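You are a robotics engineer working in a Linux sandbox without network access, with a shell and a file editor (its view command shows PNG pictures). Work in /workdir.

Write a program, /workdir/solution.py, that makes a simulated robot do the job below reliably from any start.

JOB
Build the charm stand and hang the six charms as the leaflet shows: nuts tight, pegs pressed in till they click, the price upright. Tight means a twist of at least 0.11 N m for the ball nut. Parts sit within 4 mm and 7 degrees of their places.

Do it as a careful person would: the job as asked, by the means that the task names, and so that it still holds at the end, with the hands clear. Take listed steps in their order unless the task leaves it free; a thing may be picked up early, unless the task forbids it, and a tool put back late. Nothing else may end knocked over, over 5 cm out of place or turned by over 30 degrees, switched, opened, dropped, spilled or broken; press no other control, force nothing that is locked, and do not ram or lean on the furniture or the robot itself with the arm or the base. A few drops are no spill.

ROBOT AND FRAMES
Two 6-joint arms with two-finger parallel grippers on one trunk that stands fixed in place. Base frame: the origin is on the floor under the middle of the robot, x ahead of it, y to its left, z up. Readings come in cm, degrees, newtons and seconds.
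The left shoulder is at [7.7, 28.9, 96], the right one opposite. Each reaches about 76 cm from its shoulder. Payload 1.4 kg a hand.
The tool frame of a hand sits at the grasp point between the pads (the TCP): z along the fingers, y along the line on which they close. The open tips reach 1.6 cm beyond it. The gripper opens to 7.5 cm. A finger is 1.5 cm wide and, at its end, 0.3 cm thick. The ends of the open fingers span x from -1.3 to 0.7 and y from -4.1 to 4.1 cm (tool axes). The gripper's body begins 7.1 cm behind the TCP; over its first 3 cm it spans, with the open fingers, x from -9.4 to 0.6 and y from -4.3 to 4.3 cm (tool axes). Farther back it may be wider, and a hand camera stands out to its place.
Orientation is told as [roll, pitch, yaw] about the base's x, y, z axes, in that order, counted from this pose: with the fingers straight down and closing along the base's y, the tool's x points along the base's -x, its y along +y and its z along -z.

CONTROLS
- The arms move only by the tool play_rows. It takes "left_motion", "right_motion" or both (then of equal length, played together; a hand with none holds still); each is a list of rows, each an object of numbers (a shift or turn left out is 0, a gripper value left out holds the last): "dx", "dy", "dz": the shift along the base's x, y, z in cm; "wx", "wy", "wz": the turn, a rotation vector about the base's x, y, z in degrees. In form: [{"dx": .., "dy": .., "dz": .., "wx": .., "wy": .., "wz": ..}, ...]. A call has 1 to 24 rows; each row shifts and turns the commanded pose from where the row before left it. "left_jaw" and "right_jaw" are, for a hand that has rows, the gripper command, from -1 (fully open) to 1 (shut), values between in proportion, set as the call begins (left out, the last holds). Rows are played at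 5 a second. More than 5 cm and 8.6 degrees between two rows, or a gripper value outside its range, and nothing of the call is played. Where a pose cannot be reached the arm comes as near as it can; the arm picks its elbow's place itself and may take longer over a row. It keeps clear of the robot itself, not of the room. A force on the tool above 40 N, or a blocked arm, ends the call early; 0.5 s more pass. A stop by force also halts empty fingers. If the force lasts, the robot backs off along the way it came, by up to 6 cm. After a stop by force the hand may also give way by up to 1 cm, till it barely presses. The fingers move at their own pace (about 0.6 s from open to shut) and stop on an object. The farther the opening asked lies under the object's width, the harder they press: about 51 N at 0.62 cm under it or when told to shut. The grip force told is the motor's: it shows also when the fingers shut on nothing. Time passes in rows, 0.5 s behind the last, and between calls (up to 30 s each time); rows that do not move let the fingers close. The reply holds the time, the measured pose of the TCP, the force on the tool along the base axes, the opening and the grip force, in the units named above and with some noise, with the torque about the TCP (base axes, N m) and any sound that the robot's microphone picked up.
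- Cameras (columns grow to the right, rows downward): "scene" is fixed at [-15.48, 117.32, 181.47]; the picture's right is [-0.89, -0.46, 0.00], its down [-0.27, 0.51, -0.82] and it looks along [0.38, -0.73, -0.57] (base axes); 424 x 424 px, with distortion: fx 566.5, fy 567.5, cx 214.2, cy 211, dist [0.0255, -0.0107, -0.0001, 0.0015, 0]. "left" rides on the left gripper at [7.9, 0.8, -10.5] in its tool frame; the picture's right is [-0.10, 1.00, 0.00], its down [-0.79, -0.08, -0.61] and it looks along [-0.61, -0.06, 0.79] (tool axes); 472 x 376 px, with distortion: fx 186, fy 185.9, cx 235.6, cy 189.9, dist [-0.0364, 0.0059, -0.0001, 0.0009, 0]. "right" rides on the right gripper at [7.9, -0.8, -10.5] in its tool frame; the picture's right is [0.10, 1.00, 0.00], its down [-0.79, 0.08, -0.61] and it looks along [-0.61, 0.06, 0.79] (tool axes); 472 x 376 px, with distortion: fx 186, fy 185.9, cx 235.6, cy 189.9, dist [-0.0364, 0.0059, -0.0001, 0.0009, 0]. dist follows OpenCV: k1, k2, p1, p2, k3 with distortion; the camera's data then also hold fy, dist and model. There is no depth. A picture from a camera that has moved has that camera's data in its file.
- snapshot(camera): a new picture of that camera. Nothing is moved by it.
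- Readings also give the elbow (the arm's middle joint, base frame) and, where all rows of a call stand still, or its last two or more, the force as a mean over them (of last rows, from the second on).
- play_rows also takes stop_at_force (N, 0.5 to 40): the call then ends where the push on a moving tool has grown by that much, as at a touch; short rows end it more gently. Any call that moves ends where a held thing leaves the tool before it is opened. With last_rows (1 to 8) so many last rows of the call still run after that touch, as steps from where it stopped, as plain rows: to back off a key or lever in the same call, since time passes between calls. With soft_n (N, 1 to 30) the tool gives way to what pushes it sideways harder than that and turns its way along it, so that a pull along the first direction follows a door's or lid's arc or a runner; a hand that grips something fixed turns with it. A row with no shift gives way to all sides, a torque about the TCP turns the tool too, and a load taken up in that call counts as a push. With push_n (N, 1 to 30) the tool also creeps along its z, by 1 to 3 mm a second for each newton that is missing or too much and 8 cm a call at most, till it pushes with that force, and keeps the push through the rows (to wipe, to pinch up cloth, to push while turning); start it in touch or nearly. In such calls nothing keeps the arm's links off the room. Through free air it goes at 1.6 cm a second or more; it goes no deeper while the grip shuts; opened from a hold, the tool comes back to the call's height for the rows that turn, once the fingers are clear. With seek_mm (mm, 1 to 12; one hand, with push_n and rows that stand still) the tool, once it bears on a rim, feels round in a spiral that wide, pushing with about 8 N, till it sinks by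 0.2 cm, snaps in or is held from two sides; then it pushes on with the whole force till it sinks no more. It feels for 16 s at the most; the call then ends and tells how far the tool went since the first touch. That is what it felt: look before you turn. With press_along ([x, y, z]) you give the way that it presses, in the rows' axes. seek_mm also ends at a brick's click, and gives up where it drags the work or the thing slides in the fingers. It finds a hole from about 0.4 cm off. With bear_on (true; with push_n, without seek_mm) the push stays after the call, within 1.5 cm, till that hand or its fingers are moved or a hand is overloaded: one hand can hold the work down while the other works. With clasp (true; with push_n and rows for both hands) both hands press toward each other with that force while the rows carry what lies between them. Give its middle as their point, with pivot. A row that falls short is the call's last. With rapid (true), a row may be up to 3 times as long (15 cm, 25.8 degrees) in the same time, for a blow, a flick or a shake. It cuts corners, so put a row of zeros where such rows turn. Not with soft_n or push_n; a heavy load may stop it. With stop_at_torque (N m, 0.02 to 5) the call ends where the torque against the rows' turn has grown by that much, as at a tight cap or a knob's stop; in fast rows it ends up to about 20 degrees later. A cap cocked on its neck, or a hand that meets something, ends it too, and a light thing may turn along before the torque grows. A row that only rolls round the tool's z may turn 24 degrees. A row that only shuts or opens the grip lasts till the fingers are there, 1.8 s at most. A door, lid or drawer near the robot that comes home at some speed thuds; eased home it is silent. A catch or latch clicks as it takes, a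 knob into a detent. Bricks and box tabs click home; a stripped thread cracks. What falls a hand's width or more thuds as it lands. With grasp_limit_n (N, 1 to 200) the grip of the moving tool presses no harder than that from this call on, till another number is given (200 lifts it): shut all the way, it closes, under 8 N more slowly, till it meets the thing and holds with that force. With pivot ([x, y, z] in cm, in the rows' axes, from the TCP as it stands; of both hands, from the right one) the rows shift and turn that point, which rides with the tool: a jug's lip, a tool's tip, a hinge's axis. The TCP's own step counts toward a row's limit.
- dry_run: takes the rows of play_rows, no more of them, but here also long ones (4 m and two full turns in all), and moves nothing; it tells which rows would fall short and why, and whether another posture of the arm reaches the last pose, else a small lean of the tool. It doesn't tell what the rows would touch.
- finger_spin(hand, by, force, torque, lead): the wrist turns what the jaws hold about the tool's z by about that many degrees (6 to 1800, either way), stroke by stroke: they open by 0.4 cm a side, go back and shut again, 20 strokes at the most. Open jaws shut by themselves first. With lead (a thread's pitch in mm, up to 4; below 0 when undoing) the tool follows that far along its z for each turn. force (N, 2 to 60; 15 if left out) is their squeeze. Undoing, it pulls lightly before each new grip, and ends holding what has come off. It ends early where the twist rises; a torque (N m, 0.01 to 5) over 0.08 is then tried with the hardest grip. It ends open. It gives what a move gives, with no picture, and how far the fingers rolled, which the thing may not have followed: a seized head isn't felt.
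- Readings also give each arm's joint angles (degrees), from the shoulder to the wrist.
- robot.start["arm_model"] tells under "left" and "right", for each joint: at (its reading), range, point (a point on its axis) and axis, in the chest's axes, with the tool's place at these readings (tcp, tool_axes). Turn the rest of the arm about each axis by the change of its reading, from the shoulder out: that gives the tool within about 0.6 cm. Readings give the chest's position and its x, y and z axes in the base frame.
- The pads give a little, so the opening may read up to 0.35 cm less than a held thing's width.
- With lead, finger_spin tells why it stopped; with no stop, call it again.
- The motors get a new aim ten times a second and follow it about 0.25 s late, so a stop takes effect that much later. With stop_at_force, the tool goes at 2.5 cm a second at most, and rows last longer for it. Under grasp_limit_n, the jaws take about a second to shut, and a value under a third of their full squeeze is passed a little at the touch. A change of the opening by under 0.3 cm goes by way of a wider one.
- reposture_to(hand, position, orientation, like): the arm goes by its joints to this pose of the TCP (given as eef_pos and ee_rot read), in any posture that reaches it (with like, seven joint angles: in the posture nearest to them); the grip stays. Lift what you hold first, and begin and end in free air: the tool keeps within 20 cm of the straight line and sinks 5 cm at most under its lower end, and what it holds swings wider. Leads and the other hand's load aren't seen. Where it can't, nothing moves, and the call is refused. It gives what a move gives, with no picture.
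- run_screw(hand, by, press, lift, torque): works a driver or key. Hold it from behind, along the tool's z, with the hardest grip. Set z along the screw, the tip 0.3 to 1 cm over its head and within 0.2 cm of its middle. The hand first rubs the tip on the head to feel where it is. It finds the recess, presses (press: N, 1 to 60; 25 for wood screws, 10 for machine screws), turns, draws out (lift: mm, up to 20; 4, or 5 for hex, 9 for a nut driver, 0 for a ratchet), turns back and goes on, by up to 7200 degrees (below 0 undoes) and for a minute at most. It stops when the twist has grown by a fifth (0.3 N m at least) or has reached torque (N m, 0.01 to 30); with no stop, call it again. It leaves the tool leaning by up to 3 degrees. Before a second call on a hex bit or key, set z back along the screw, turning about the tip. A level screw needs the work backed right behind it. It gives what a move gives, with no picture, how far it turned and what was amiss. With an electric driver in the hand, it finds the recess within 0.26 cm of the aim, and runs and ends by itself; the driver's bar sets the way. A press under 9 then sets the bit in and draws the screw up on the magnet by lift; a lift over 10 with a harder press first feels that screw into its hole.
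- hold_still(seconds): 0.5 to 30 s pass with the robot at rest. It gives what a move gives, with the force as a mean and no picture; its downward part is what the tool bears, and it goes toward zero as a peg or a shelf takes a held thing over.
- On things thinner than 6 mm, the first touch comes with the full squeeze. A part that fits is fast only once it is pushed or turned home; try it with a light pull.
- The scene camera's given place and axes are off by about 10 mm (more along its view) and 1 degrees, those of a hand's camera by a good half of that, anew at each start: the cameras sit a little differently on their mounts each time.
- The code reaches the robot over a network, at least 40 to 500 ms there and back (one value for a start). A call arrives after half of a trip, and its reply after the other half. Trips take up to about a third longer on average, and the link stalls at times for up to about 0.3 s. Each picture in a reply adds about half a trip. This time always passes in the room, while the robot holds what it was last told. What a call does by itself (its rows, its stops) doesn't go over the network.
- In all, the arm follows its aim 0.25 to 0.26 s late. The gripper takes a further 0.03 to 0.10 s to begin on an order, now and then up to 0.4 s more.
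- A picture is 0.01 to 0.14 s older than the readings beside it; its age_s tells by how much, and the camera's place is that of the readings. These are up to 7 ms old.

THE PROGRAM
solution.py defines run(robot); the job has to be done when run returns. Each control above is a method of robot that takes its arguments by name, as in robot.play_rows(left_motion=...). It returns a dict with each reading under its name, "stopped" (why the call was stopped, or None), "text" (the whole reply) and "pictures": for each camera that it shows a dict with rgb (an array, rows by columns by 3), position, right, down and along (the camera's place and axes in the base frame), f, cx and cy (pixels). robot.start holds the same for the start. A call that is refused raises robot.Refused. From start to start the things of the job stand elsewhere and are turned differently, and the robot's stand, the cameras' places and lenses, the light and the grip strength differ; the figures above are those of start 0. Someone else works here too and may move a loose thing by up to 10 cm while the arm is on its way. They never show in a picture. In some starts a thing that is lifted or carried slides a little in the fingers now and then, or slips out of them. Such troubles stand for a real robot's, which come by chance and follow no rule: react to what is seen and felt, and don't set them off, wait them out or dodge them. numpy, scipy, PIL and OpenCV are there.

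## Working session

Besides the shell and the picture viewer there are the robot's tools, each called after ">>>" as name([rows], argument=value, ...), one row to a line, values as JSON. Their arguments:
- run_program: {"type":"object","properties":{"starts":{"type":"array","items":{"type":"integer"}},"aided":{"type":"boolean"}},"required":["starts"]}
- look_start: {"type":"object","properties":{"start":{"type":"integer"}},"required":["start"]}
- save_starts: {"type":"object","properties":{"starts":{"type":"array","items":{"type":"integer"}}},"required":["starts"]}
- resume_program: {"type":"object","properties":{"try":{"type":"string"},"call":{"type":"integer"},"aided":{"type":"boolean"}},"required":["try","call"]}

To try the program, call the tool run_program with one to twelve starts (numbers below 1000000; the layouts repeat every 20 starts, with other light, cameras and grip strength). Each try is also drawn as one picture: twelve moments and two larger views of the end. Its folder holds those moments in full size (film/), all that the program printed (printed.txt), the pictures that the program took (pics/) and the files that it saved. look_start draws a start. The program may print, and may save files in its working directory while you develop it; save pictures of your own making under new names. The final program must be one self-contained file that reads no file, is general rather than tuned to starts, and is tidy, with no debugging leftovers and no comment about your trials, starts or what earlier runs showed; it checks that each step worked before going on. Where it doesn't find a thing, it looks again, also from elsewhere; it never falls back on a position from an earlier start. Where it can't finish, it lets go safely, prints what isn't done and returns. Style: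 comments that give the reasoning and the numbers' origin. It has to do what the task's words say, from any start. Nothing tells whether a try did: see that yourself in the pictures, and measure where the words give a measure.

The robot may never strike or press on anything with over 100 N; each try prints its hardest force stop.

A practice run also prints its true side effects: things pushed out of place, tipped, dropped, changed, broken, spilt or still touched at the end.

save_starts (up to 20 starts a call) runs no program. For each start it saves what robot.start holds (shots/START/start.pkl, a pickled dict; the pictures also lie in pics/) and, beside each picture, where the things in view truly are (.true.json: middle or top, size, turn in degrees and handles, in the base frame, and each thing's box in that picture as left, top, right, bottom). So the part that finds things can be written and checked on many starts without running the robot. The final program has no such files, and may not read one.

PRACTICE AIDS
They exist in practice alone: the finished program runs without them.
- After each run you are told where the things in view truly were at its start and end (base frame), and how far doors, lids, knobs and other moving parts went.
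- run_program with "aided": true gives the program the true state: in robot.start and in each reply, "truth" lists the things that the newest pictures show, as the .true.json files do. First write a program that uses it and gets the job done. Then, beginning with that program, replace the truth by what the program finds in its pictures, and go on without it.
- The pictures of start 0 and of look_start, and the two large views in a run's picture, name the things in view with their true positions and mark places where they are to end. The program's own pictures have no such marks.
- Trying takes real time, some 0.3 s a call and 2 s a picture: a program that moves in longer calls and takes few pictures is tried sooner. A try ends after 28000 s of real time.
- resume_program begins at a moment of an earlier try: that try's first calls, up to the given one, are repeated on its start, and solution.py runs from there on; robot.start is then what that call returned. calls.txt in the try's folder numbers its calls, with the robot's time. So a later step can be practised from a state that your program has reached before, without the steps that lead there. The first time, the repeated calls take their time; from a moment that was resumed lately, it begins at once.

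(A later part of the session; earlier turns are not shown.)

```bash
cd /workdir; wc -l src/*.py; cat src/90_job.py
```

```text
   160 src/10_geometry.py
   142 src/20_shapes.py
   143 src/30_parts.py
   539 src/40_vision.py
    86 src/45_finding.py
   240 src/50_arms.py
   181 src/55_routes.py
   202 src/60_grips.py
   211 src/65_looking.py
   220 src/70_handling.py
   336 src/75_fitting.py
   103 src/80_nuts.py
   145 src/85_pegs.py
   205 src/90_job.py
  2913 total
# ---------------------------------------------------------------- the job

TRIES = 5
ASKEW = (0, 6, -6, 12, -12, 22, -22)  # how far from square a ring may go on


def stand_stretch(T):
    """With the plinth at T: by how much it is too far off for the hands.

    Each has to reach the farthest peg, and the right wrist has to be squarely 12 cm before the leftmost ring."""
    needs = [(hand, (POST_X + PEG_END - 1.5, -SIDE[hand] * peg_y(0), 0), 71) for hand in HANDS]
    needs.append(("right", (POST_X - 0.9 - HANG - 12.2, peg_y(0), 0), 58))
    return max(norm((apply(T, point) - arm_base(hand))[:2]) - most for hand, point, most in needs)


def rack_stretch(T):
    """The same for the kit rack: a wrist has to be 14 cm to one side of the header."""
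    wrists = apply(T, [(RACKS["kit rack"]["header"][0], y, 0) for y in (14, -14)])
    return min(norm((wrist - arm_base(hand))[:2]) for wrist in wrists for hand in HANDS) - 52


class Job(Pegs):
    """The leaflet's steps."""

    def hang(self, name, seat):
        """Threads the ring over the peg's head, which leaves 4 mm all round, and lowers it on the shaft."""
        # If no grip does for both ends, the ring may also go on a little askew.
        hand = self.holder(name)
        starts = [] if hand else self.starts(name)
        options = []
        for turn in ASKEW:
            askew = seat._replace(local=seat.local @ pose(R=rot(turn * Z)))
            ends = self.end_holds(name, askew, slack=1.2, **dict(grips=[self.grip_on(name)], hands=[hand]) if hand else {})
            options.append((bool(ends if hand else cheapest(starts, ends)), any(end.hand == "right" for end in ends), askew))
            if options[-1][0]:
                break
        seat = max(options, key=lambda option: option[:2])[2]
        log("  askew", heading(seat.local))  #D
        hold = self.fetch(name, seat, slack=1.2)
        hand = hold.hand
        self.hover(name, seat)
        for height in (0.7, -1.3):
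            self.settle(hand, self.tool_for(name, seat, height), 0.15)
            self.review(name, seat)
            log("  ring", self.offsets(name, seat).ravel())  #D
        self.settle(hand, self.tool_for(name, seat, -seat.depth), 0.2)
        self.review(name, seat)
        offset = (inv(self.goal(seat)) @ self[name].pose)[:3, 3]
        log("  ring", offset)  #D
        if abs(offset[0]) > 0.8 or norm(offset[1:]) > 0.7:
            raise Failed("the ring isn't round the peg")
        seat = seat._replace(local=shifted(seat.local, seat.settles * Z))
        self.settle(hand, shifted(self.goal(seat), 0.1 * Z) @ inv(self[name].local), 0.15, 2)
        self.let_go(name, seat, hold, slack=1.2)

    def crown(self, name, seat):
        """The lower finger is under the header, so that is let go with its dowels half in."""
        hold = self.fetch(name, seat, lift=1.0, slack=0.4)
        hand = hold.hand
        self.hover(name, seat)
        aside = self.enter(name, seat, self.peck)
        self.move(hand, self.tool_for(name, seat, -0.95, aside), pace=0.4, free=False)
        self.let_go(name, seat, hold, slack=0.9, short=0.2)

    def better_places(self, base, stretch, far, turn, others):
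        """Poses, the best first, to which a thing can slide and be easier to reach: so far off and so much turned at most."""
        here, middle = base.pose, apply(base.pose, base.shape.solids[0][1])
        least = others.room([(base.shape, here)], 1.3) - 0.1
        steps = np.linspace(-far, far, 2 * math.ceil(far) + 1)
        moves = [(dx, dy, angle) for dx, dy in itertools.product(steps, steps) if math.hypot(dx, dy) <= far
                 for angle in range(-turn, turn + 1, 3)]
        places = [shifted(turned(here, angle * Z, middle), dx * X + dy * Y) for dx, dy, angle in moves]
        costs = np.maximum([stretch(T) for T in places], -3) + 0.2 * np.linalg.norm(moves * np.array([1, 1, 0.3]), axis=1)
        for i in np.argsort(costs)[:(costs < stretch(here) - 0.5).sum()]:
            if all(others.room([(base.shape, between(here, places[i], share))], 2) > least for share in (1, 0.7, 0.4, 0.2)):
                yield places[i]

    def draw_near(self, name, handles, stretch, far, turn):
        """Slides a thing that is too far off to where the hands reach it, by one of the parts that stand in it."""
        base = self[name]
        if stretch(base.pose) < 0:
            return
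        others = Obstacles(self.fixed[4:] + [(t.shape, t.pose) for t in self.things.values() if not t.under(base)])
        goals = itertools.islice(self.better_places(base, stretch, far, turn, others), 5)
        holds = [(handle, hold) for handle in handles if self[handle].parent is base
                 for hold in self.holds(handle, self[handle].pose, 0 * Z) if hold.grip.pose[2, 3] < 7]
        for goal, (handle, hold) in itertools.product(goals if holds else (), holds):
            local = self.homes.get(handle, self[handle].local)
            q = self.aim_at(hold.hand, goal @ local @ hold.turn @ hold.grip.pose)
            if leeway(q) > 8 and others.room(self.arm(hold.hand, q, hold.grip.width + GAP)) > 0.3:
                break
        else:
            return
        log_from = base.pose  #D
        hand = hold.hand
        self.park(OTHER[hand])
        self.grab(handle, hold, 200)
        grip = inv(self[handle].pose) @ self.tools[hand].pose
        # The handle's play lets the thing trail by some degrees, which the second pull makes up for.
        for _ in range(2):
            self.move(hand, goal @ local @ grip, pace=0.8, free=False)
            T = self.tools[hand].pose @ inv(grip) @ inv(local)
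            self.put(name, None, flat(*T[:2, 3], heading(T)), 0.3 * ON_TABLE)
            A = carry(local)[:, 5:] * 4
            self.cov[base.rows, base.rows] += A @ A.T
            self.glance()
            grip = inv(base.pose @ local) @ self.tools[hand].pose
        self.leave(hand, hold.approach)
        self.jostle(base, 0.3)
        self.glance()
        log("DRAWN", name, log_from[:2, 3], heading(log_from), goal[:2, 3], heading(goal), base.pose[:2, 3], heading(base.pose), truth(name))  #D

    def recover(self):
        """Gets both hands clear after a step has gone wrong, and looks round."""
        for hand in HANDS:
            self.ease(hand)
            for thing in self.load(hand):
                if self.width[hand] < self.held[hand] - 0.4:
                    self.forget(thing.name)
            if not self.load(hand) and self.width[hand] > 0.3:
                self.jaws(hand, max(self.opening[hand], self.width[hand] + GAP * (self.opening[hand] == 0)), grasp_limit_n=200)
        self.busy.clear()
        for hand in list(self.exits):
            with contextlib.suppress(Failed):
                self.withdraw(hand, self.exits.pop(hand))
        self.rest()
        for thing in self.things.values():
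            if thing.parent is None:
                self.jostle(thing, 0.3)
        for hand in HANDS:
            self.look(hand, wary=True)
        for hand in HANDS * 2:
            with contextlib.suppress(Failed):
                self.park(hand)
        for hand in HANDS:
            self.look(hand, wary=True)

    def attempt(self, step, *args):
        """Does a step, if need be several times and in other ways. A part that is in place isn't fitted again."""
        seat = args[-1] if isinstance(args[-1], Seat) else None
        for tries in range(TRIES):
            self.whim = 0.7 * tries
            try:
                for name in list(self.lost):
                    self.find(name, seat)
                return None if seat and args[0] in self.homes else step(*args)
            except Failed as why:
                log("FAILED", step.__name__, args[:1], why, ">".join(f.name for f in traceback.extract_tb(why.__traceback__)[1:]))  #D
                self.recover()
                if tries == TRIES - 1:
                    raise

    def steps(self):
        """Each step's name, method and arguments, in the leaflet's order."""
        stand_nearer = None, self.draw_near, "plinth", POSTS, stand_stretch, 12, 12
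        yield "left post", self.install, "post 0", post_seat(1)
        yield stand_nearer
        yield "right post", self.install, "post 1", post_seat(-1)
        yield "rail", self.bridge, "rail", rail_seat(*POSTS)
        nuts = sorted(("nut 0", "nut 1"), key=lambda name: -self[name].pose[1, 3])
        for name, side in zip(nuts, HANDS):
            yield side + " nut on", self.start_nut, name, nut_seat(SIDE[side])
            yield side + " nut tight", self.tighten, name
        # A rack counts as out of place from 5 cm or 30 degrees.
        yield None, self.draw_near, "kit rack", ["price"], rack_stretch, 3.5, 21
        yield "price", self.slot_in, "price", price_seat()
        for i in range(6):
            yield stand_nearer
            yield f"peg {i + 1}", self.press_peg, i + 1
        for i, name in enumerate(CHARMS):
            yield name, self.hang, name, charm_seat(i)
        yield "header", self.crown, "header", header_seat()

    def finish(self):
        """Leaves both hands empty and clear, and returns the parts that are then seen not to be in place."""
        for hand in HANDS:
            with contextlib.suppress(Failed):
                if self.load(hand):
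                    self.lay_down(hand)
        for hand in HANDS * 2:
            with contextlib.suppress(Failed):
                self.park(hand)
        self.glance()
        return [name for name in self.homes if self[name].seen > 15 and self[name].agreement < 0.15]


def run(robot):
    job = Job(robot)
    try:
        job.survey()
    except Failed as why:
        print(f"Nothing is done: {why}.")
        return
    steps = list(job.steps())
    try:
        while steps:
            job.attempt(*steps[0][1:])
            del steps[0]
    except Failed as why:
        print(f"Not done ({why}):", ", ".join(what for what, *_ in steps if what))
    astray = job.finish()
    for flaw in job.flaws + [f"the {name} isn't seen in its place" for name in astray]:
        print("Not done:", flaw)
    if not (steps or job.flaws or astray):
        print("The stand is built and the charms are hung.")
```

```bash
cd /workdir; cat src/85_pegs.py
```

```text
# ---------------------------------------------------------------- the pegs
# A peg clicks at 10 to 15 N, but the stand slides at 1.3 N. So the other hand lays its shut
# fingers over the rail's rear edge and presses back and down by as much as the peg is pushed.

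PUSHES = (7, 14, 18, 23, 28)


def tilting(tilt):
    """A peg is held with the fingers as nearly along it as can be, and the hand tilted so far to its own side."""
    return lambda hand, poses: 3 * (1 - poses[..., 0, 2]) + 2 * np.abs(poses[..., 2, 1] + tilt * SIDE[hand])


def unhook(T):
    """The shift that takes the backing hand off the rail."""
    return 1.8 * Z - 1.5 * T[:3, 2]


class Pegs(Nuts):
    """Presses the pegs in."""

    def hook(self, name, seat, hand, T):
        """The cost, pose and point of touch of the hand that backs the rail, while hand has the peg home at T."""
        other, rail = OTHER[hand], self["rail"]
        presser = []
        for shift in (0 * X, (PIN + 1.5) * self.outward(seat)):
            presser += self.arm(hand, self.aim_at(hand, shifted(T, shift)), 3.4) + [(self[name].shape, shifted(self.goal(seat), shift))]
        presser, beam = Obstacles(presser), Obstacles([(rail.shape, rail.pose)])
        things = Obstacles(self.fixed + [(t.shape, t.pose) for t in self.things.values() if t not in (rail, self[name])])
        found = []
        for aside, yaw, lean, roll in itertools.product(range(-1, 7), range(20, 71, 10), range(40, 71, 5), (-30, 0, 30)):
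            edge = np.array([0.9, seat.local[1, 3] + SIDE[other] * aside, RAIL_HEIGHT])
            G = tool(edge, -SIDE[other] * yaw, lean, SIDE[other] * roll) @ pose((-0.7, 0, 0.3))
            spare = leeway(self.aim_at(other, rail.pose @ np.array([G, shifted(G, unhook(G))]))).min()
            if spare > 6:
                # A touch beside the peg turns the stand, and fingers that cross the edge steeply hold best.
                slope = math.degrees(math.atan2(-G[2, 2], G[0, 2]))
                found.append((0.7 * abs(aside) + 0.1 * abs(slope - 55) + 0.01 * abs(roll) + strain(spare), G, edge))
        for cost, G, edge in sorted(found, key=lambda f: f[0]):
            bodies = self.arm(other, self.aim_at(other, rail.pose @ G), 0)
            if presser.room(bodies, 2) > 1.3 and things.room(bodies) > 0.6 and beam.room(bodies[:3]) > 0.9:
                return cost, G, edge
        return np.inf, None, None

    def pressing(self, name, seat, hand, grips):
        """The cost, and the hand's tilt, of pressing a peg into a hole in one of these grips while the other hand backs the rail."""
        for tilt in (0.8, 1.0, 0.4, 0.0):
            for end in self.end_holds(name, seat, hands=[hand], grips=grips, dislike=tilting(tilt))[:1]:
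                cost = end.cost + self.hook(name, seat, hand, self.goal(seat) @ end.turn @ end.grip.pose)[0]
                if np.isfinite(cost):
                    return cost + abs(tilt - 0.8), tilt
        return 99.0, 0.0

    def next_hole(self):
        """The seat, peg, hand and tilt to go on with. A hand reaches only some pegs and holes, so all are shared out at once."""
        spare = [name for name in RACKS["peg rack"] if name not in self.homes]
        done = [T[1, 3] for name, T in self.homes.items() if kind_of(name) == "peg"]
        seats = [peg_seat(i) for i in range(6) if peg_y(i) not in done]
        picks = [[Hold(0, self.holder(name), self.grip_on(name), None, None)] if self.holder(name) else self.starts(name) for name in spare]
        grips = grips_of(sum(picks, []))
        fits = np.array([[self.pressing(spare[0], seat, hand, grips) for hand in HANDS] for seat in seats])
        # A peg that the hand can't reach has to be brought nearer by the other one.
        takes = np.array([[min([hold.cost for hold in holds if hold.hand == hand], default=9) for hand in HANDS] for holds in picks])
        costs = fits[:, None, :, 0] + takes
        pairs = list(zip(*linear_sum_assignment(costs.min(2))))
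        log("  peg plans", fits[..., 0].T.round(1).tolist(), takes.T.round(1).tolist())  #D
        # The outer holes come first, while the hands have most room.
        i, j = next((pair for pair in pairs if self.holder(spare[pair[1]])), max(pairs[0], pairs[-1], key=lambda pair: costs[pair].min()))
        k = costs[i, j].argmin()
        if costs[i, j, k] > 99:
            raise NoWay("out of reach")
        return seats[i], spare[j], HANDS[k], fits[i, k, 1]

    def press(self, name, seat):
        """Backs the rail and presses on the peg, harder and harder while it goes in. Returns whether it has clicked."""
        hand, rail = self.holder(name), self["rail"]
        other = OTHER[hand]
        before = self.offsets(name, seat)[0]
        _, G, edge = self.hook(name, seat, hand, self.tool_for(name, seat, -PIN))
        if G is None:
            raise Failed("no room to back the rail")
        if other not in self.exits:
            self.travel(other, shifted(rail.pose @ G, unhook(rail.pose @ G)), 0.01)
            self.look(other)
            self.exits[other] = unhook(rail.pose @ G)
        self.settle(other, rail.pose @ G, 0.2, 2)
        self.jostle(rail, 0.3)
        self.sounds, postures = "", dict(self.q)
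        for force in PUSHES:
            out = self.outward(seat)
            self.push({hand: (-force * out, apply(self[name].pose, PIN * X)),
                       other: (force * (out - Z), apply(rail.pose, edge))}, postures)
            if "snap" in self.sounds:
                log("  snapped", force)  #D
                break
            # A pin that has found its hole goes in by 0.5 cm at the first push, and doesn't skid.
            if force in PUSHES[::2]:
                moved = self.review(name, seat, 0.25)[0] - before
                log("  pressed", force, moved)  #D
                if norm(np.cross(moved, out)) > 0.65 or -moved @ out < (0.4 if force > PUSHES[0] else -0.1):
                    break
        self.ease(hand, other)
        return "snap" in self.sounds

    def poke(self, name, seat, error):
        """Rubs the pin on the rail, which rocks back at a touch, and presses. Only that tells whether it has found the hole."""
        hand, out = self.holder(name), self.outward(seat)
        other = OTHER[hand]
        self.withdraw(hand, -((self.offsets(name, seat) - error)[0] @ out + 0.5) * out, 0.5)
        self.line_up(name, seat, min((self.offsets(name, seat) - error)[0] @ out, -0.35), error, 0.08)
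        log("  touched", self.offsets(name, seat).ravel())  #D
        self.wiggle(hand, 0.4)
        offsets = self.review(name, seat, 0.4)
        log("  rubbed", offsets.ravel(), (offsets - error)[0] @ out, truth("rail"))  #D
        for _ in range(2):
            if self.press(name, seat):
                return np.array([True]), offsets
            # A pin that is partly in takes the rail along when it is drawn back.
            self.withdraw(hand, 1.3 * out, 0.5)
            drawn = self.review(name, seat, 0.5)[0] - offsets[0]
            log("  drawn", drawn)  #D
            if drawn @ out > 0.15:
                break
        else:
            self.flaws.append("a peg sticks in its hole, but hasn't clicked")
            return np.array([True]), offsets
        self.withdraw(other, self.exits.pop(other))
        self.jostle(self["plinth"], 0.4)
        self.rest()
        self.move(hand, self.tool_for(name, seat, 1.0))
        self.watch(other, self[name], self[seat.base], seat.tips, anew=True)
        self.review(name, seat, 0.05)
        return np.array([False]), offsets

    def press_peg(self, count):
        """Sees to it that so many pegs are in."""
        if sum(kind_of(name) == "peg" for name in self.homes) >= count:
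            return
        seat, name, hand, tilt = self.next_hole()
        hold = self.fetch(name, seat, hands=[hand], dislike=tilting(tilt))
        self.hover(name, seat)
        self.enter(name, seat, self.poke)
        self.let_go(name, seat, hold)
        self.put(name, self["rail"], seat.local, SEATED * 0.5)
        self.withdraw(OTHER[hand], self.exits.pop(OTHER[hand]))
        self.jostle(self["plinth"], 0.2)
```

```bash
cd /workdir; cat src/10_geometry.py src/20_shapes.py src/30_parts.py
```

```text
import contextlib
import itertools
import math
import re
from collections import namedtuple

import cv2
import numpy as np
from scipy.optimize import linear_sum_assignment
from scipy.sparse.csgraph import dijkstra
from scipy.spatial import ConvexHull
from scipy.spatial.transform import Rotation

cv2.setNumThreads(1)

# ---------------------------------------------------------------- geometry
# Lengths are cm and angles degrees. A pose is a 4 x 4 matrix.

X, Y, Z = np.eye(3)
DOWN = np.diag([-1.0, 1.0, -1.0])  # the tool's axes at roll = pitch = yaw = 0
HANDS = ("left", "right")
SIDE = {"left": 1, "right": -1}
OTHER = {"left": "right", "right": "left"}
TABLE = 74.0  # height of the table top, triangulated with the hand cameras


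def norm(v):
    return float(np.linalg.norm(v))


def unit(v):
    v = np.asarray(v, float)
    return v / np.maximum(np.linalg.norm(v, axis=-1, keepdims=True), 1e-12)


def rot(v):
    """The turn that a rotation vector stands for."""
    return cv2.Rodrigues(np.radians(np.asarray(v, float)))[0]


def rotvec(R):
    return Rotation.from_matrix(R[:3, :3]).as_rotvec(degrees=True)


def pose(p=(0, 0, 0), R=None):
    T = np.eye(4)
    T[:3, 3] = p
    if R is not None:
        T[:3, :3] = R
    return T


def inv(T):
    return pose(-T[:3, :3].T @ T[:3, 3], T[:3, :3].T)


def apply(T, P):
    return np.asarray(P, float) @ T[:3, :3].T + T[:3, 3]


def shifted(T, d):
    return pose(T[:3, 3] + d, T[:3, :3])


def turned(T, w, about):
    """T turned by the rotation vector w round a point."""
    R = rot(w)
    return pose(R @ (T[:3, 3] - about) + about, R @ T[:3, :3])


def between(A, B, s):
    """The pose at the share s of the straight way from A to B."""
    w = rotvec(B[:3, :3] @ A[:3, :3].T)
    return pose(A[:3, 3] + s * (B[:3, 3] - A[:3, 3]), rot(s * w) @ A[:3, :3])


def gap(A, B):
    """Distance and angle between two poses."""
    return norm(A[:3, 3] - B[:3, 3]), norm(rotvec(A[:3, :3] @ B[:3, :3].T))


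def heading(T):
    return math.degrees(math.atan2(T[1, 0] - T[0, 1], T[0, 0] + T[1, 1]))


def wrap(angle, period=360.0):
    return (angle + period / 2) % period - period / 2


def flat(x, y, yaw, z=TABLE):
    return pose([x, y, z], rot([0, 0, yaw]))


def tool(p, yaw=0.0, lean=0.0, roll=0.0):
    """A tool pose whose fingers lean from straight down towards the heading yaw."""
    return pose(p, rot([0, 0, yaw]) @ rot([0, -lean, 0]) @ DOWN @ rot([0, 0, roll]))


# ---------------------------------------------------------------- kinematics
# Link lengths and ranges are those of robot.start["arm_model"]. Its third joint
# is a dummy and is left out, so a posture has six angles.

UPPER, FORE, BEND = 26.4, 25.224, 13.76  # the elbow is straight at a reading of BEND
WRIST, HAND, CRANK = 7.4, 16.63, 4.4     # the TCP lies CRANK beside the roll axis
# The ranges that are used: the shoulder leans back only so far that the elbow stays over
# the robot's own stand, and the elbow stays short of straight.
JOINT_MIN = np.array([-85.0, -35, BEND + 8, -86, 6, -116])
JOINT_MAX = np.array([85.0, 116, 165, 86, 174, 116])


def arm_base(hand):
    return np.array([6.0, 30.0 * SIDE[hand], 96.0])


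def posture(hand, T):
    """Joint angles for a tool pose, or for each of an array of them. Beyond reach the elbow is straight."""
    s = SIDE[hand]
    x, y, z, p = (np.moveaxis(T[..., :3, i], -1, 0) for i in range(4))
    w = ((p - HAND * z - CRANK * x).T - arm_base(hand)).T
    az = np.arctan2(w[1], w[0])
    ca, sa = np.cos(az), np.sin(az)
    lean = np.arctan2(z[0] * ca + z[1] * sa, -z[2])
    side = np.arcsin(np.clip(z[1] * ca - z[0] * sa, -1, 1))
    r = np.hypot(w[0], w[1]) - 2.0 - WRIST * np.sin(lean)
    h = w[2] + WRIST * np.cos(lean)
    elbow = np.arccos(np.clip((r * r + h * h - UPPER ** 2 - FORE ** 2) / (2 * UPPER * FORE), -1, 1))
    shoulder = np.arctan2(r, h) - np.arctan2(FORE * np.sin(elbow), UPPER + FORE * np.cos(elbow))
    axis5 = np.array([np.cos(lean) * ca, np.cos(lean) * sa, np.sin(lean)])
    roll = np.arctan2((y * axis5).sum(0), -(x * axis5).sum(0))
    q = np.degrees(np.stack([-s * az, shoulder, elbow, -lean - shoulder - elbow, s * side, -s * roll], -1))
    return q + [0, 0, BEND, 180 - BEND, 90, 0]


def leeway(q):
    """How far a posture, or each of many, is from the nearest end of a joint's range."""
    return np.minimum(q - JOINT_MIN, JOINT_MAX - q).min(-1)


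def chain(hand, q):
    """The tool's pose at a posture, and a point and the direction of each joint's axis."""
    s = SIDE[hand]
    lean = 180 - q[1] - q[2] - q[3]
    a, b = math.radians(q[1]), math.radians(q[1] + q[2] - BEND)
    swing = rot([0, 0, -s * q[0]])
    out, across = swing[:, 0], swing[:, 1]
    leaned = swing @ rot([0, -lean, 0])
    R = leaned @ rot([s * (q[4] - 90), 0, 0]) @ DOWN @ rot([0, 0, -s * q[5]])
    shoulder = arm_base(hand) + 2.0 * out
    elbow = shoulder + UPPER * (math.sin(a) * out + math.cos(a) * Z)
    wrist = elbow + FORE * (math.sin(b) * out + math.cos(b) * Z)
    cross = wrist - WRIST * leaned[:, 2]
    T = pose(cross + HAND * R[:, 2] + CRANK * R[:, 0], R)
    points = np.array([arm_base(hand), shoulder, elbow, wrist, cross, cross])
    return T, points, np.array([-s * Z, across, across, across, s * leaned[:, 0], -s * R[:, 2]])


def jacobian(hand, q):
    """Shift (cm) and turn (degrees) of the tool, in base axes, per degree of each joint."""
    T, points, axes = chain(hand, q)
    return np.vstack([np.radians(np.cross(axes, T[:3, 3] - points)).T, axes.T])
# ---------------------------------------------------------------- shapes

OUTLINE, CREASE, HOLE = 0, 1, 2  # kinds of edge


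class Shape:
    """A part as its edges, for the pictures, and as convex solids, for hiding and collisions."""

    def __init__(self):
        self.sharp = np.zeros((0, 16))  # point, tangent, two face normals, length, material, hole?, crease?
        self.lathes = []
        self.solids = []
        self.skin = np.zeros((0, 3))    # points all over the surface
        self.corners = np.zeros((0, 3))

    def line(self, P, D, n1, n2, length, material, hole=False, crease=True):
        columns = [np.broadcast_to(v, P.shape) for v in (P, D, n1, n2)]
        extra = np.broadcast_to([length, material, hole, crease], (len(P), 4))
        self.sharp = np.vstack([self.sharp, np.hstack(columns + [extra])])

    def straight(self, a, b, n1, n2, material, hole=False, crease=True):
        n = int(np.clip(norm(b - a) / 0.12, 2, 70))
        s = (np.arange(n)[:, None] + 1.0) / (n + 1)
        self.line(a + s * (b - a), unit(b - a), n1, n2, norm(b - a) / n, material, hole, crease)

    def solid(self, corners, opaque=True, spacing=0.7):
        corners = np.asarray(corners, float)
        hull = ConvexHull(corners)
        middle = (corners.min(0) + corners.max(0)) / 2
        radius = np.linalg.norm(corners - middle, axis=1).max()
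        self.solids.append((np.unique(hull.equations.round(4), axis=0), middle, radius, opaque))
        self.corners = np.vstack([self.corners, corners[hull.vertices]])
        points = [corners]
        for a, b, c in corners[hull.simplices]:
            n = math.ceil(max(norm(a - b), norm(b - c), norm(c - a)) / spacing)
            i, j = np.nonzero(np.add.outer(np.arange(n + 1), np.arange(n + 1)) <= n)
            points.append(a + np.outer(i / n, b - a) + np.outer(j / n, c - a))
        points = np.vstack(points)
        first = np.unique(np.round(points / spacing), axis=0, return_index=True)[1]
        self.skin = np.vstack([self.skin, points[np.union1d(first, hull.vertices)]])
        return self

    def prism(self, outline, x0, x1, material, opaque=True):
        """An outline of (y, z) points, anticlockwise, drawn out along x."""
        pts = np.array([[0.0, y, z] for y, z in outline])
        normals = unit(np.cross(np.roll(pts, -1, 0) - pts, X))
        for a, b, n, before in zip(pts, np.roll(pts, -1, 0), normals, np.roll(normals, 1, 0)):
            self.straight(a + x0 * X, b + x0 * X, n, -X, material)
            self.straight(a + x1 * X, b + x1 * X, n, X, material)
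            if np.cross(before, n)[0] > 0:
                self.straight(a + x0 * X, a + x1 * X, before, n, material, crease=before @ n < 0.5)
        return self.solid(np.vstack([pts + x0 * X, pts + x1 * X]), opaque)

    def box(self, lo, hi, material):
        corners = [(lo[1], lo[2]), (hi[1], lo[2]), (hi[1], hi[2]), (lo[1], hi[2])]
        return self.prism(corners, lo[0], hi[0], material)

    def slot(self, middle, dx, dy, material):
        """A rectangular opening in a top face."""
        m, a, b = np.asarray(middle, float), X * dx / 2, Y * dy / 2
        for out, along in ((a, b), (-a, b), (b, a), (-b, a)):
            self.straight(m + out - along, m + out + along, Z, unit(out), material, hole=True)
        return self

    def bore(self, middle, normal, radius, material):
        """A round opening in a face."""
        out, along = circle(normal, 20)
        self.line(np.asarray(middle) + radius * out, along, normal, out, math.pi * radius / 10, material, hole=True)
        return self

    def lathe(self, origin, axis, profile, material, ends=(True, True)):
        """A convex turned piece; the profile is (height, radius) points along the axis.

        An end that is False joins another piece and has no rim of its own."""
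        origin, profile = np.asarray(origin, float), np.asarray(profile, float)
        out, along = circle(axis, 28)
        steps = np.diff(profile, axis=0)
        slopes = np.vstack([[-1, 0], unit(steps[:, ::-1] * [-1, 1]), [1, 0]])
        rims = [ends[0]] + [True] * (len(profile) - 2) + [ends[1]]
        for (h, r), a, b, rim in zip(profile, slopes, slopes[1:], rims):
            if rim:
                self.line(origin + h * axis + r * out, along, a[0] * axis + a[1] * out, b[0] * axis + b[1] * out,
                          math.pi * r / 14, material, crease=False)
        rows = []
        for start, step, slope in zip(profile, steps, slopes[1:]):
            n = max(1, round(norm(step) / 0.12))
            rows += [[*(start + step * (i + 0.5) / n), *slope, norm(step) / n] for i in range(n)]
        self.lathes.append((origin, axis, np.array(rows), material))
        return self.solid(np.vstack([origin + h * axis + r * circle(axis, 8)[0] for h, r in profile]))

    def edges(self, eye):
        """Rows of point, tangent, outward direction, length, material and kind, as seen from eye."""
        S = self.sharp
        view = unit(eye - S[:, :3])
        a, b = (S[:, 6:9] * view).sum(1), (S[:, 9:12] * view).sum(1)
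        hole = S[:, 14] > 0
        outline = ~hole & (a * b < 0)
        crease = ~hole & (np.minimum(a, b) > 0.15) & (S[:, 15] > 0)
        keep = outline | crease | (hole & (a > 0.15))
        out = np.where(outline[:, None], S[:, 6:9] * np.abs(b)[:, None] + S[:, 9:12] * np.abs(a)[:, None],
                       S[:, 9:12] - S[:, 6:9] * crease[:, None])
        kind = np.where(hole, HOLE, np.where(outline, OUTLINE, CREASE))
        found = [np.column_stack([S[:, :6], unit(out), S[:, 12:14], kind])[keep]]
        for origin, axis, rows, material in self.lathes:
            height = (eye - origin) @ axis
            u = eye - origin - height * axis
            h, r, nh, nr, length = rows.T
            cos = (nr * r - nh * (height - h)) / np.maximum(nr * norm(u), 1e-9)
            seen = np.abs(cos) < 0.98
            u = unit(u)
            v = np.cross(axis, u)
            h, r, nh, nr, length, cos = (c[seen, None] for c in (h, r, nh, nr, length, cos))
            for sign in (1, -1):
                radial = cos * u + sign * np.sqrt(1 - cos ** 2) * v
                found.append(np.hstack([origin + h * axis + r * radial, nr * axis - nh * radial,
                                        nh * axis + nr * radial, length, 0 * h + material, 0 * h + OUTLINE]))
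        return np.vstack(found)


def circle(axis, n):
    """n directions round an axis, and the tangents there."""
    u = unit(np.cross(axis, Y if abs(axis[1]) < 0.9 else X))
    v = np.cross(axis, u)
    t = np.arange(n)[:, None] * 2 * math.pi / n
    return np.cos(t) * u + np.sin(t) * v, np.cos(t) * v - np.sin(t) * u


def cuboid(lo, hi):
    return np.array(list(itertools.product(*zip(lo, hi))), float)


def blocked(eye, P, planes, grow):
    """Which of the sight lines from eye to the points P pass through a convex solid."""
    way = P - eye
    slope = way @ planes[:, :3].T
    depth = planes[:, :3] @ eye + planes[:, 3] - grow
    t = -depth / np.where(np.abs(slope) < 1e-9, 1e-9, slope)
    enter = np.where(slope <= -1e-9, t, 0.0).max(1)
    leave = np.where(slope > -1e-9, t, np.inf).min(1)
    return np.maximum(enter, 0) < np.minimum(leave, 1 - 0.1 / np.linalg.norm(way, axis=1))


# ---------------------------------------------------------------- the kit
# The sizes come from fitting these shapes to close pictures of the parts. A part's x
# points to the back of the stand, its y to the left as seen from the front, its z up.

# A material's colour is (log R/G, log G/B) relative to the table's, how far that may stray
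# along and across its hue, and the range of its lightness (log G) relative to the table's.
COLOURS = {
    "walnut": (0.26, 0.20, 0.13, 0.055, -1.9, -0.40),
    "oak": (0.18, 0.27, 0.11, 0.040, -1.6, 0.25),
    "birch": (0.125, 0.225, 0.10, 0.040, -1.3, 0.25),
    "teal": (-0.52, 0.07, 0.25, 0.090, -1.2, 0.30),
    "star": (0.21, 0.95, 0.48, 0.110, -1.3, 0.30),
    "flower": (0.44, -0.08, 0.20, 0.085, -1.5, 0.10),
    "cloud": (-0.28, -0.35, 0.27, 0.110, -1.7, 0.10),
    "butterfly": (0.31, -0.36, 0.24, 0.110, -2.0, -0.20),
    "tree": (-0.28, 0.56, 0.30, 0.120, -1.5, 0.10),
    "house": (0.78, 0.21, 0.32, 0.090, -2.0, -0.30),
    "black": (0.03, 0.04, 0.20, 0.130, -4.0, -0.90),
    "white": (0.03, 0.05, 0.14, 0.070, -3.0, 0.60),
    "steel": (0.01, 0.01, 0.16, 0.090, -3.0, 0.60),
}
M = {name: i for i, name in enumerate(COLOURS)}
PALETTE = np.array(list(COLOURS.values()), np.float32)
CHARMS = ("star", "flower", "cloud", "butterfly", "tree", "house")  # the leaflet's order, from the left

POSTS = ("post 0", "post 1")
PLINTH_TOP, POST_X, POST_Y, SLOT_X, SLOT_DEPTH = 1.8, 2.2, 14.2, -3.43, 1.1
TENON, POST, STUD = 1.6, 12.5, 3.3            # lengths of a post's three pieces
RAIL_HEIGHT, PEG_PITCH, PEG_Z, DOWEL_Y = 2.4, 4.6, 1.3, 4.6
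PIN, PEG_END = 1.2, -4.8                      # a peg's ends, from its shoulder
DOWEL, HEADER_HEIGHT, RING = 1.5, 4.5, 1.4    # RING is the outer radius of a charm's ring
RING_HEIGHT = {"star": 5.6, "flower": 5.6, "cloud": 4.8, "butterfly": 5.5, "tree": 5.5, "house": 5.5}
CHARM_SLOTS = [(x, y) for x in (-9.0, 0.0, 9.0) for y in (2.8, -2.8)]
WEIGHT = {"post": 0.45, "rail": 0.9, "header": 0.35, "price": 0.1}  # newtons, from the arm's sag


def kind_of(name):
    return "charm" if name in CHARMS else name.rstrip(" 0123456789")


def peg_y(i):
    return (2.5 - i) * PEG_PITCH


def lobes(circles, middle):
    """The outline of overlapping (y, z, radius) circles, all round a point within them."""
    t = np.radians(np.arange(0, 360, 10))
    rays = np.column_stack([np.cos(t), np.sin(t)])
    c = np.array(circles)
    along = rays @ (c[:, :2] - middle).T
    square = along ** 2 - ((c[:, :2] - middle) ** 2).sum(1) + c[:, 2] ** 2
    return middle + rays * np.where(square > 0, along + np.sqrt(np.abs(square)), 0).max(1)[:, None]


def mirrored(half):
    """A whole outline from its side with y > 0, given from the bottom to the apex."""
    return half + [(-y, z) for y, z in half[-2::-1]]


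def charm_outlines():
    fifths = np.radians(np.arange(90, 450, 36))
    star = [(r * math.cos(t), -3.48 + r * math.sin(t)) for t, r in zip(fifths, itertools.cycle((1.68, 0.75)))]
    petals = [(1.05 * math.cos(t), -3.45 + 1.05 * math.sin(t), 0.6) for t in fifths[::2]]
    wings = [(s * y, z, r) for s in (1, -1) for y, z, r in ((0.78, -2.7, 0.82), (0.65, -4.15, 0.65))]
    puffs = [(0.9, -3.4, 0.7), (-0.9, -3.4, 0.7), (0, -2.7, 0.9), (0, -3.4, 0.7)]
    return {"star": star,
            "flower": lobes(petals + [(0, -3.45, 0.9)], np.array([0, -3.45])),
            "cloud": lobes(puffs, np.array([0, -3.2])),
            "butterfly": lobes(wings + [(0, -3.3, 0.8)], np.array([0, -3.3])),
            "tree": mirrored([(1.6, -4.8), (0.75, -3.6), (1.2, -3.6), (0, -1.8)]),
            "house": mirrored([(1.25, -4.8), (1.25, -3.4), (1.6, -3.4), (0, -1.8)])}


def kit_shapes():
    walnut, oak, birch = M["walnut"], M["oak"], M["birch"]
    origin = np.zeros(3)
    plinth = Shape().box((-5, -16.2, 0), (5, 16.2, PLINTH_TOP), walnut).slot((SLOT_X, 0, PLINTH_TOP), 0.6, 6.13, walnut)
    rail = Shape().box((-0.9, -16, 0), (0.9, 16, RAIL_HEIGHT), oak)
    header = Shape().box((-0.5, -6.2, 0), (0.5, 6.2, HEADER_HEIGHT), M["teal"])
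    for s in (1, -1):
        plinth.slot((POST_X, s * POST_Y, PLINTH_TOP), 1.23, 1.23, walnut)
        rail.bore((0, s * POST_Y, RAIL_HEIGHT), Z, 0.32, oak).bore((0, s * DOWEL_Y, RAIL_HEIGHT), Z, 0.31, oak)
        header.lathe((0, s * DOWEL_Y, 0), Z, [(-DOWEL, 0.28), (0, 0.28)], walnut, (True, False))
    for i in range(6):
        rail.bore((-0.9, peg_y(i), PEG_Z), -X, 0.3, oak)
    post = Shape().box((-0.9, -0.9, 0), (0.9, 0.9, POST), M["white"]).box((-0.57, -0.57, -TENON), (0.57, 0.57, 0), oak)
    post.lathe(origin, Z, [(POST, 0.28), (POST + STUD, 0.28)], M["steel"], (False, True))
    peg = Shape().lathe(origin, X, [(0, 0.26), (PIN - 0.1, 0.26), (PIN, 0.2)], walnut, (False, True))
    peg.lathe(origin, X, [(-3.6, 0.41), (0, 0.41)], walnut, (False, True))
    peg.lathe(origin, X, [(PEG_END, 0.45), (-4.55, 0.7), (-3.85, 0.7), (-3.6, 0.45)], walnut)
    ball = [(1.1 + 1.3 * math.sin(a), 1.3 * math.cos(a)) for a in np.radians(np.linspace(-57.8, 67.4, 8))]
    charm_rack = Shape().box((-11, -5.5, 0), (11, 5.5, 2.0), birch)
    for x, y in CHARM_SLOTS:
        charm_rack.slot((x, y, 2.0), 1.0, 3.5, birch)
    shapes = {"plinth": plinth, "rail": rail, "header": header, "post": post, "peg": peg, "charm rack": charm_rack,
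              "nut": Shape().lathe(origin, Z, ball, walnut),
              "price": Shape().box((-0.25, -3, 0), (0.25, 3, 4.8), M["black"]),
              "kit rack": Shape().box((-2, -6.4, 0), (18.5, 6.4, 2.4), birch),
              "peg rack": Shape().box((-1.23, -12.5, 0), (1.23, 12.5, 1.35), birch)}
    for _, y, _ in RACKS["peg rack"].values():  # the ribs beside each groove
        shapes["peg rack"].solid(cuboid((-1.23, y - 0.75, 1.35), (1.23, y + 0.75, 1.75)), opaque=False)
    hoop = circle(X, 10)[0] * RING
    for name, outline in charm_outlines().items():
        shapes[name] = Shape().prism(outline, -0.4, 0.4, M[name], opaque=False)
        shapes[name].solid(cuboid((-0.4, -0.6, -4.0), (0.4, 0.6, -2.9)))
        shapes[name].solid(np.vstack([hoop - 0.12 * X, hoop + 0.12 * X]), opaque=False)
    return shapes


# What each rack holds, and where. The charms' slots are told apart by colour.
RACKS = {"kit rack": {"price": (0, 0, 1.3), "header": (8, 0, 2.4), "post 0": (16.5, 3.5, 2.4), "post 1": (16.5, -3.5, 2.4)},
         "peg rack": {f"peg {i}": (2.19, (2.5 - i) * 4.2, 1.86) for i in range(6)}}

# A finger's two edges that stand out against the room in its own camera's picture, from
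# the tip back, with y counted outward from the pad.
FINGER_OUTER = [(0.67, 0.12, 1.67), (0.67, 0.43, 0.01), (0.73, 0.67, -1.49), (0.74, 1.63, -3.79)]
FINGER_INNER = [(-0.33, 0.02, 1.78), (-1.79, 0.0, 0.13), (-4.1, 0.16, -2.49)]


def finger_shape(s):
    """The finger on the side s of the tool's y: a triangular plate that thins towards its tip."""
    def layers(*rows):
        return [(x, s * y, z) for z, back, inner, outer in rows for x in (back, 0.7) for y in (inner, outer)]

    shape = Shape().solid(layers((1.7, -0.4, 0, 0.2), (-1.5, -3.25, 0.05, 0.75)), spacing=0.45)
    shape.solid(layers((-1.5, -3.25, 0.05, 0.75), (-3, -4.9, 0.15, 1.4)))
    shape.solid(layers((-3, -4.9, 0.15, 1.4), (-4.5, -9.4, 0.2, 2.3), (-6, -9.4, 0.2, 2.6)), spacing=1.0)
    for edge, out in ((FINGER_OUTER, s * Y), (FINGER_INNER, -s * Y)):
        points = np.array(edge) * [1, s, 1]
            shape.straight(a, b, out + 3 * X - 3 * Z, out - 3 * X + 3 * Z, M["black"])
    return shape


def palm_shape():
    """The gripper's slides and motor, and the hand camera on its stalk."""
    ring = circle(Z, 10)[0] * 3.0 - CRANK * X
    shape = Shape().solid(cuboid((-9.4, -4.6, -8.3), (0.6, 4.6, -5.8)), spacing=1.1)
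    shape.solid(np.vstack([ring - 8.3 * Z, ring - 20 * Z]), spacing=1.4)
    shape.solid(cuboid((6.8, -2.0, -12.6), (9.6, 2.0, -9.7)), opaque=False, spacing=1.1)
    return shape.solid(cuboid((-1.5, -1, -11.6), (6.8, 1, -10.6)), opaque=False, spacing=1.1)
```

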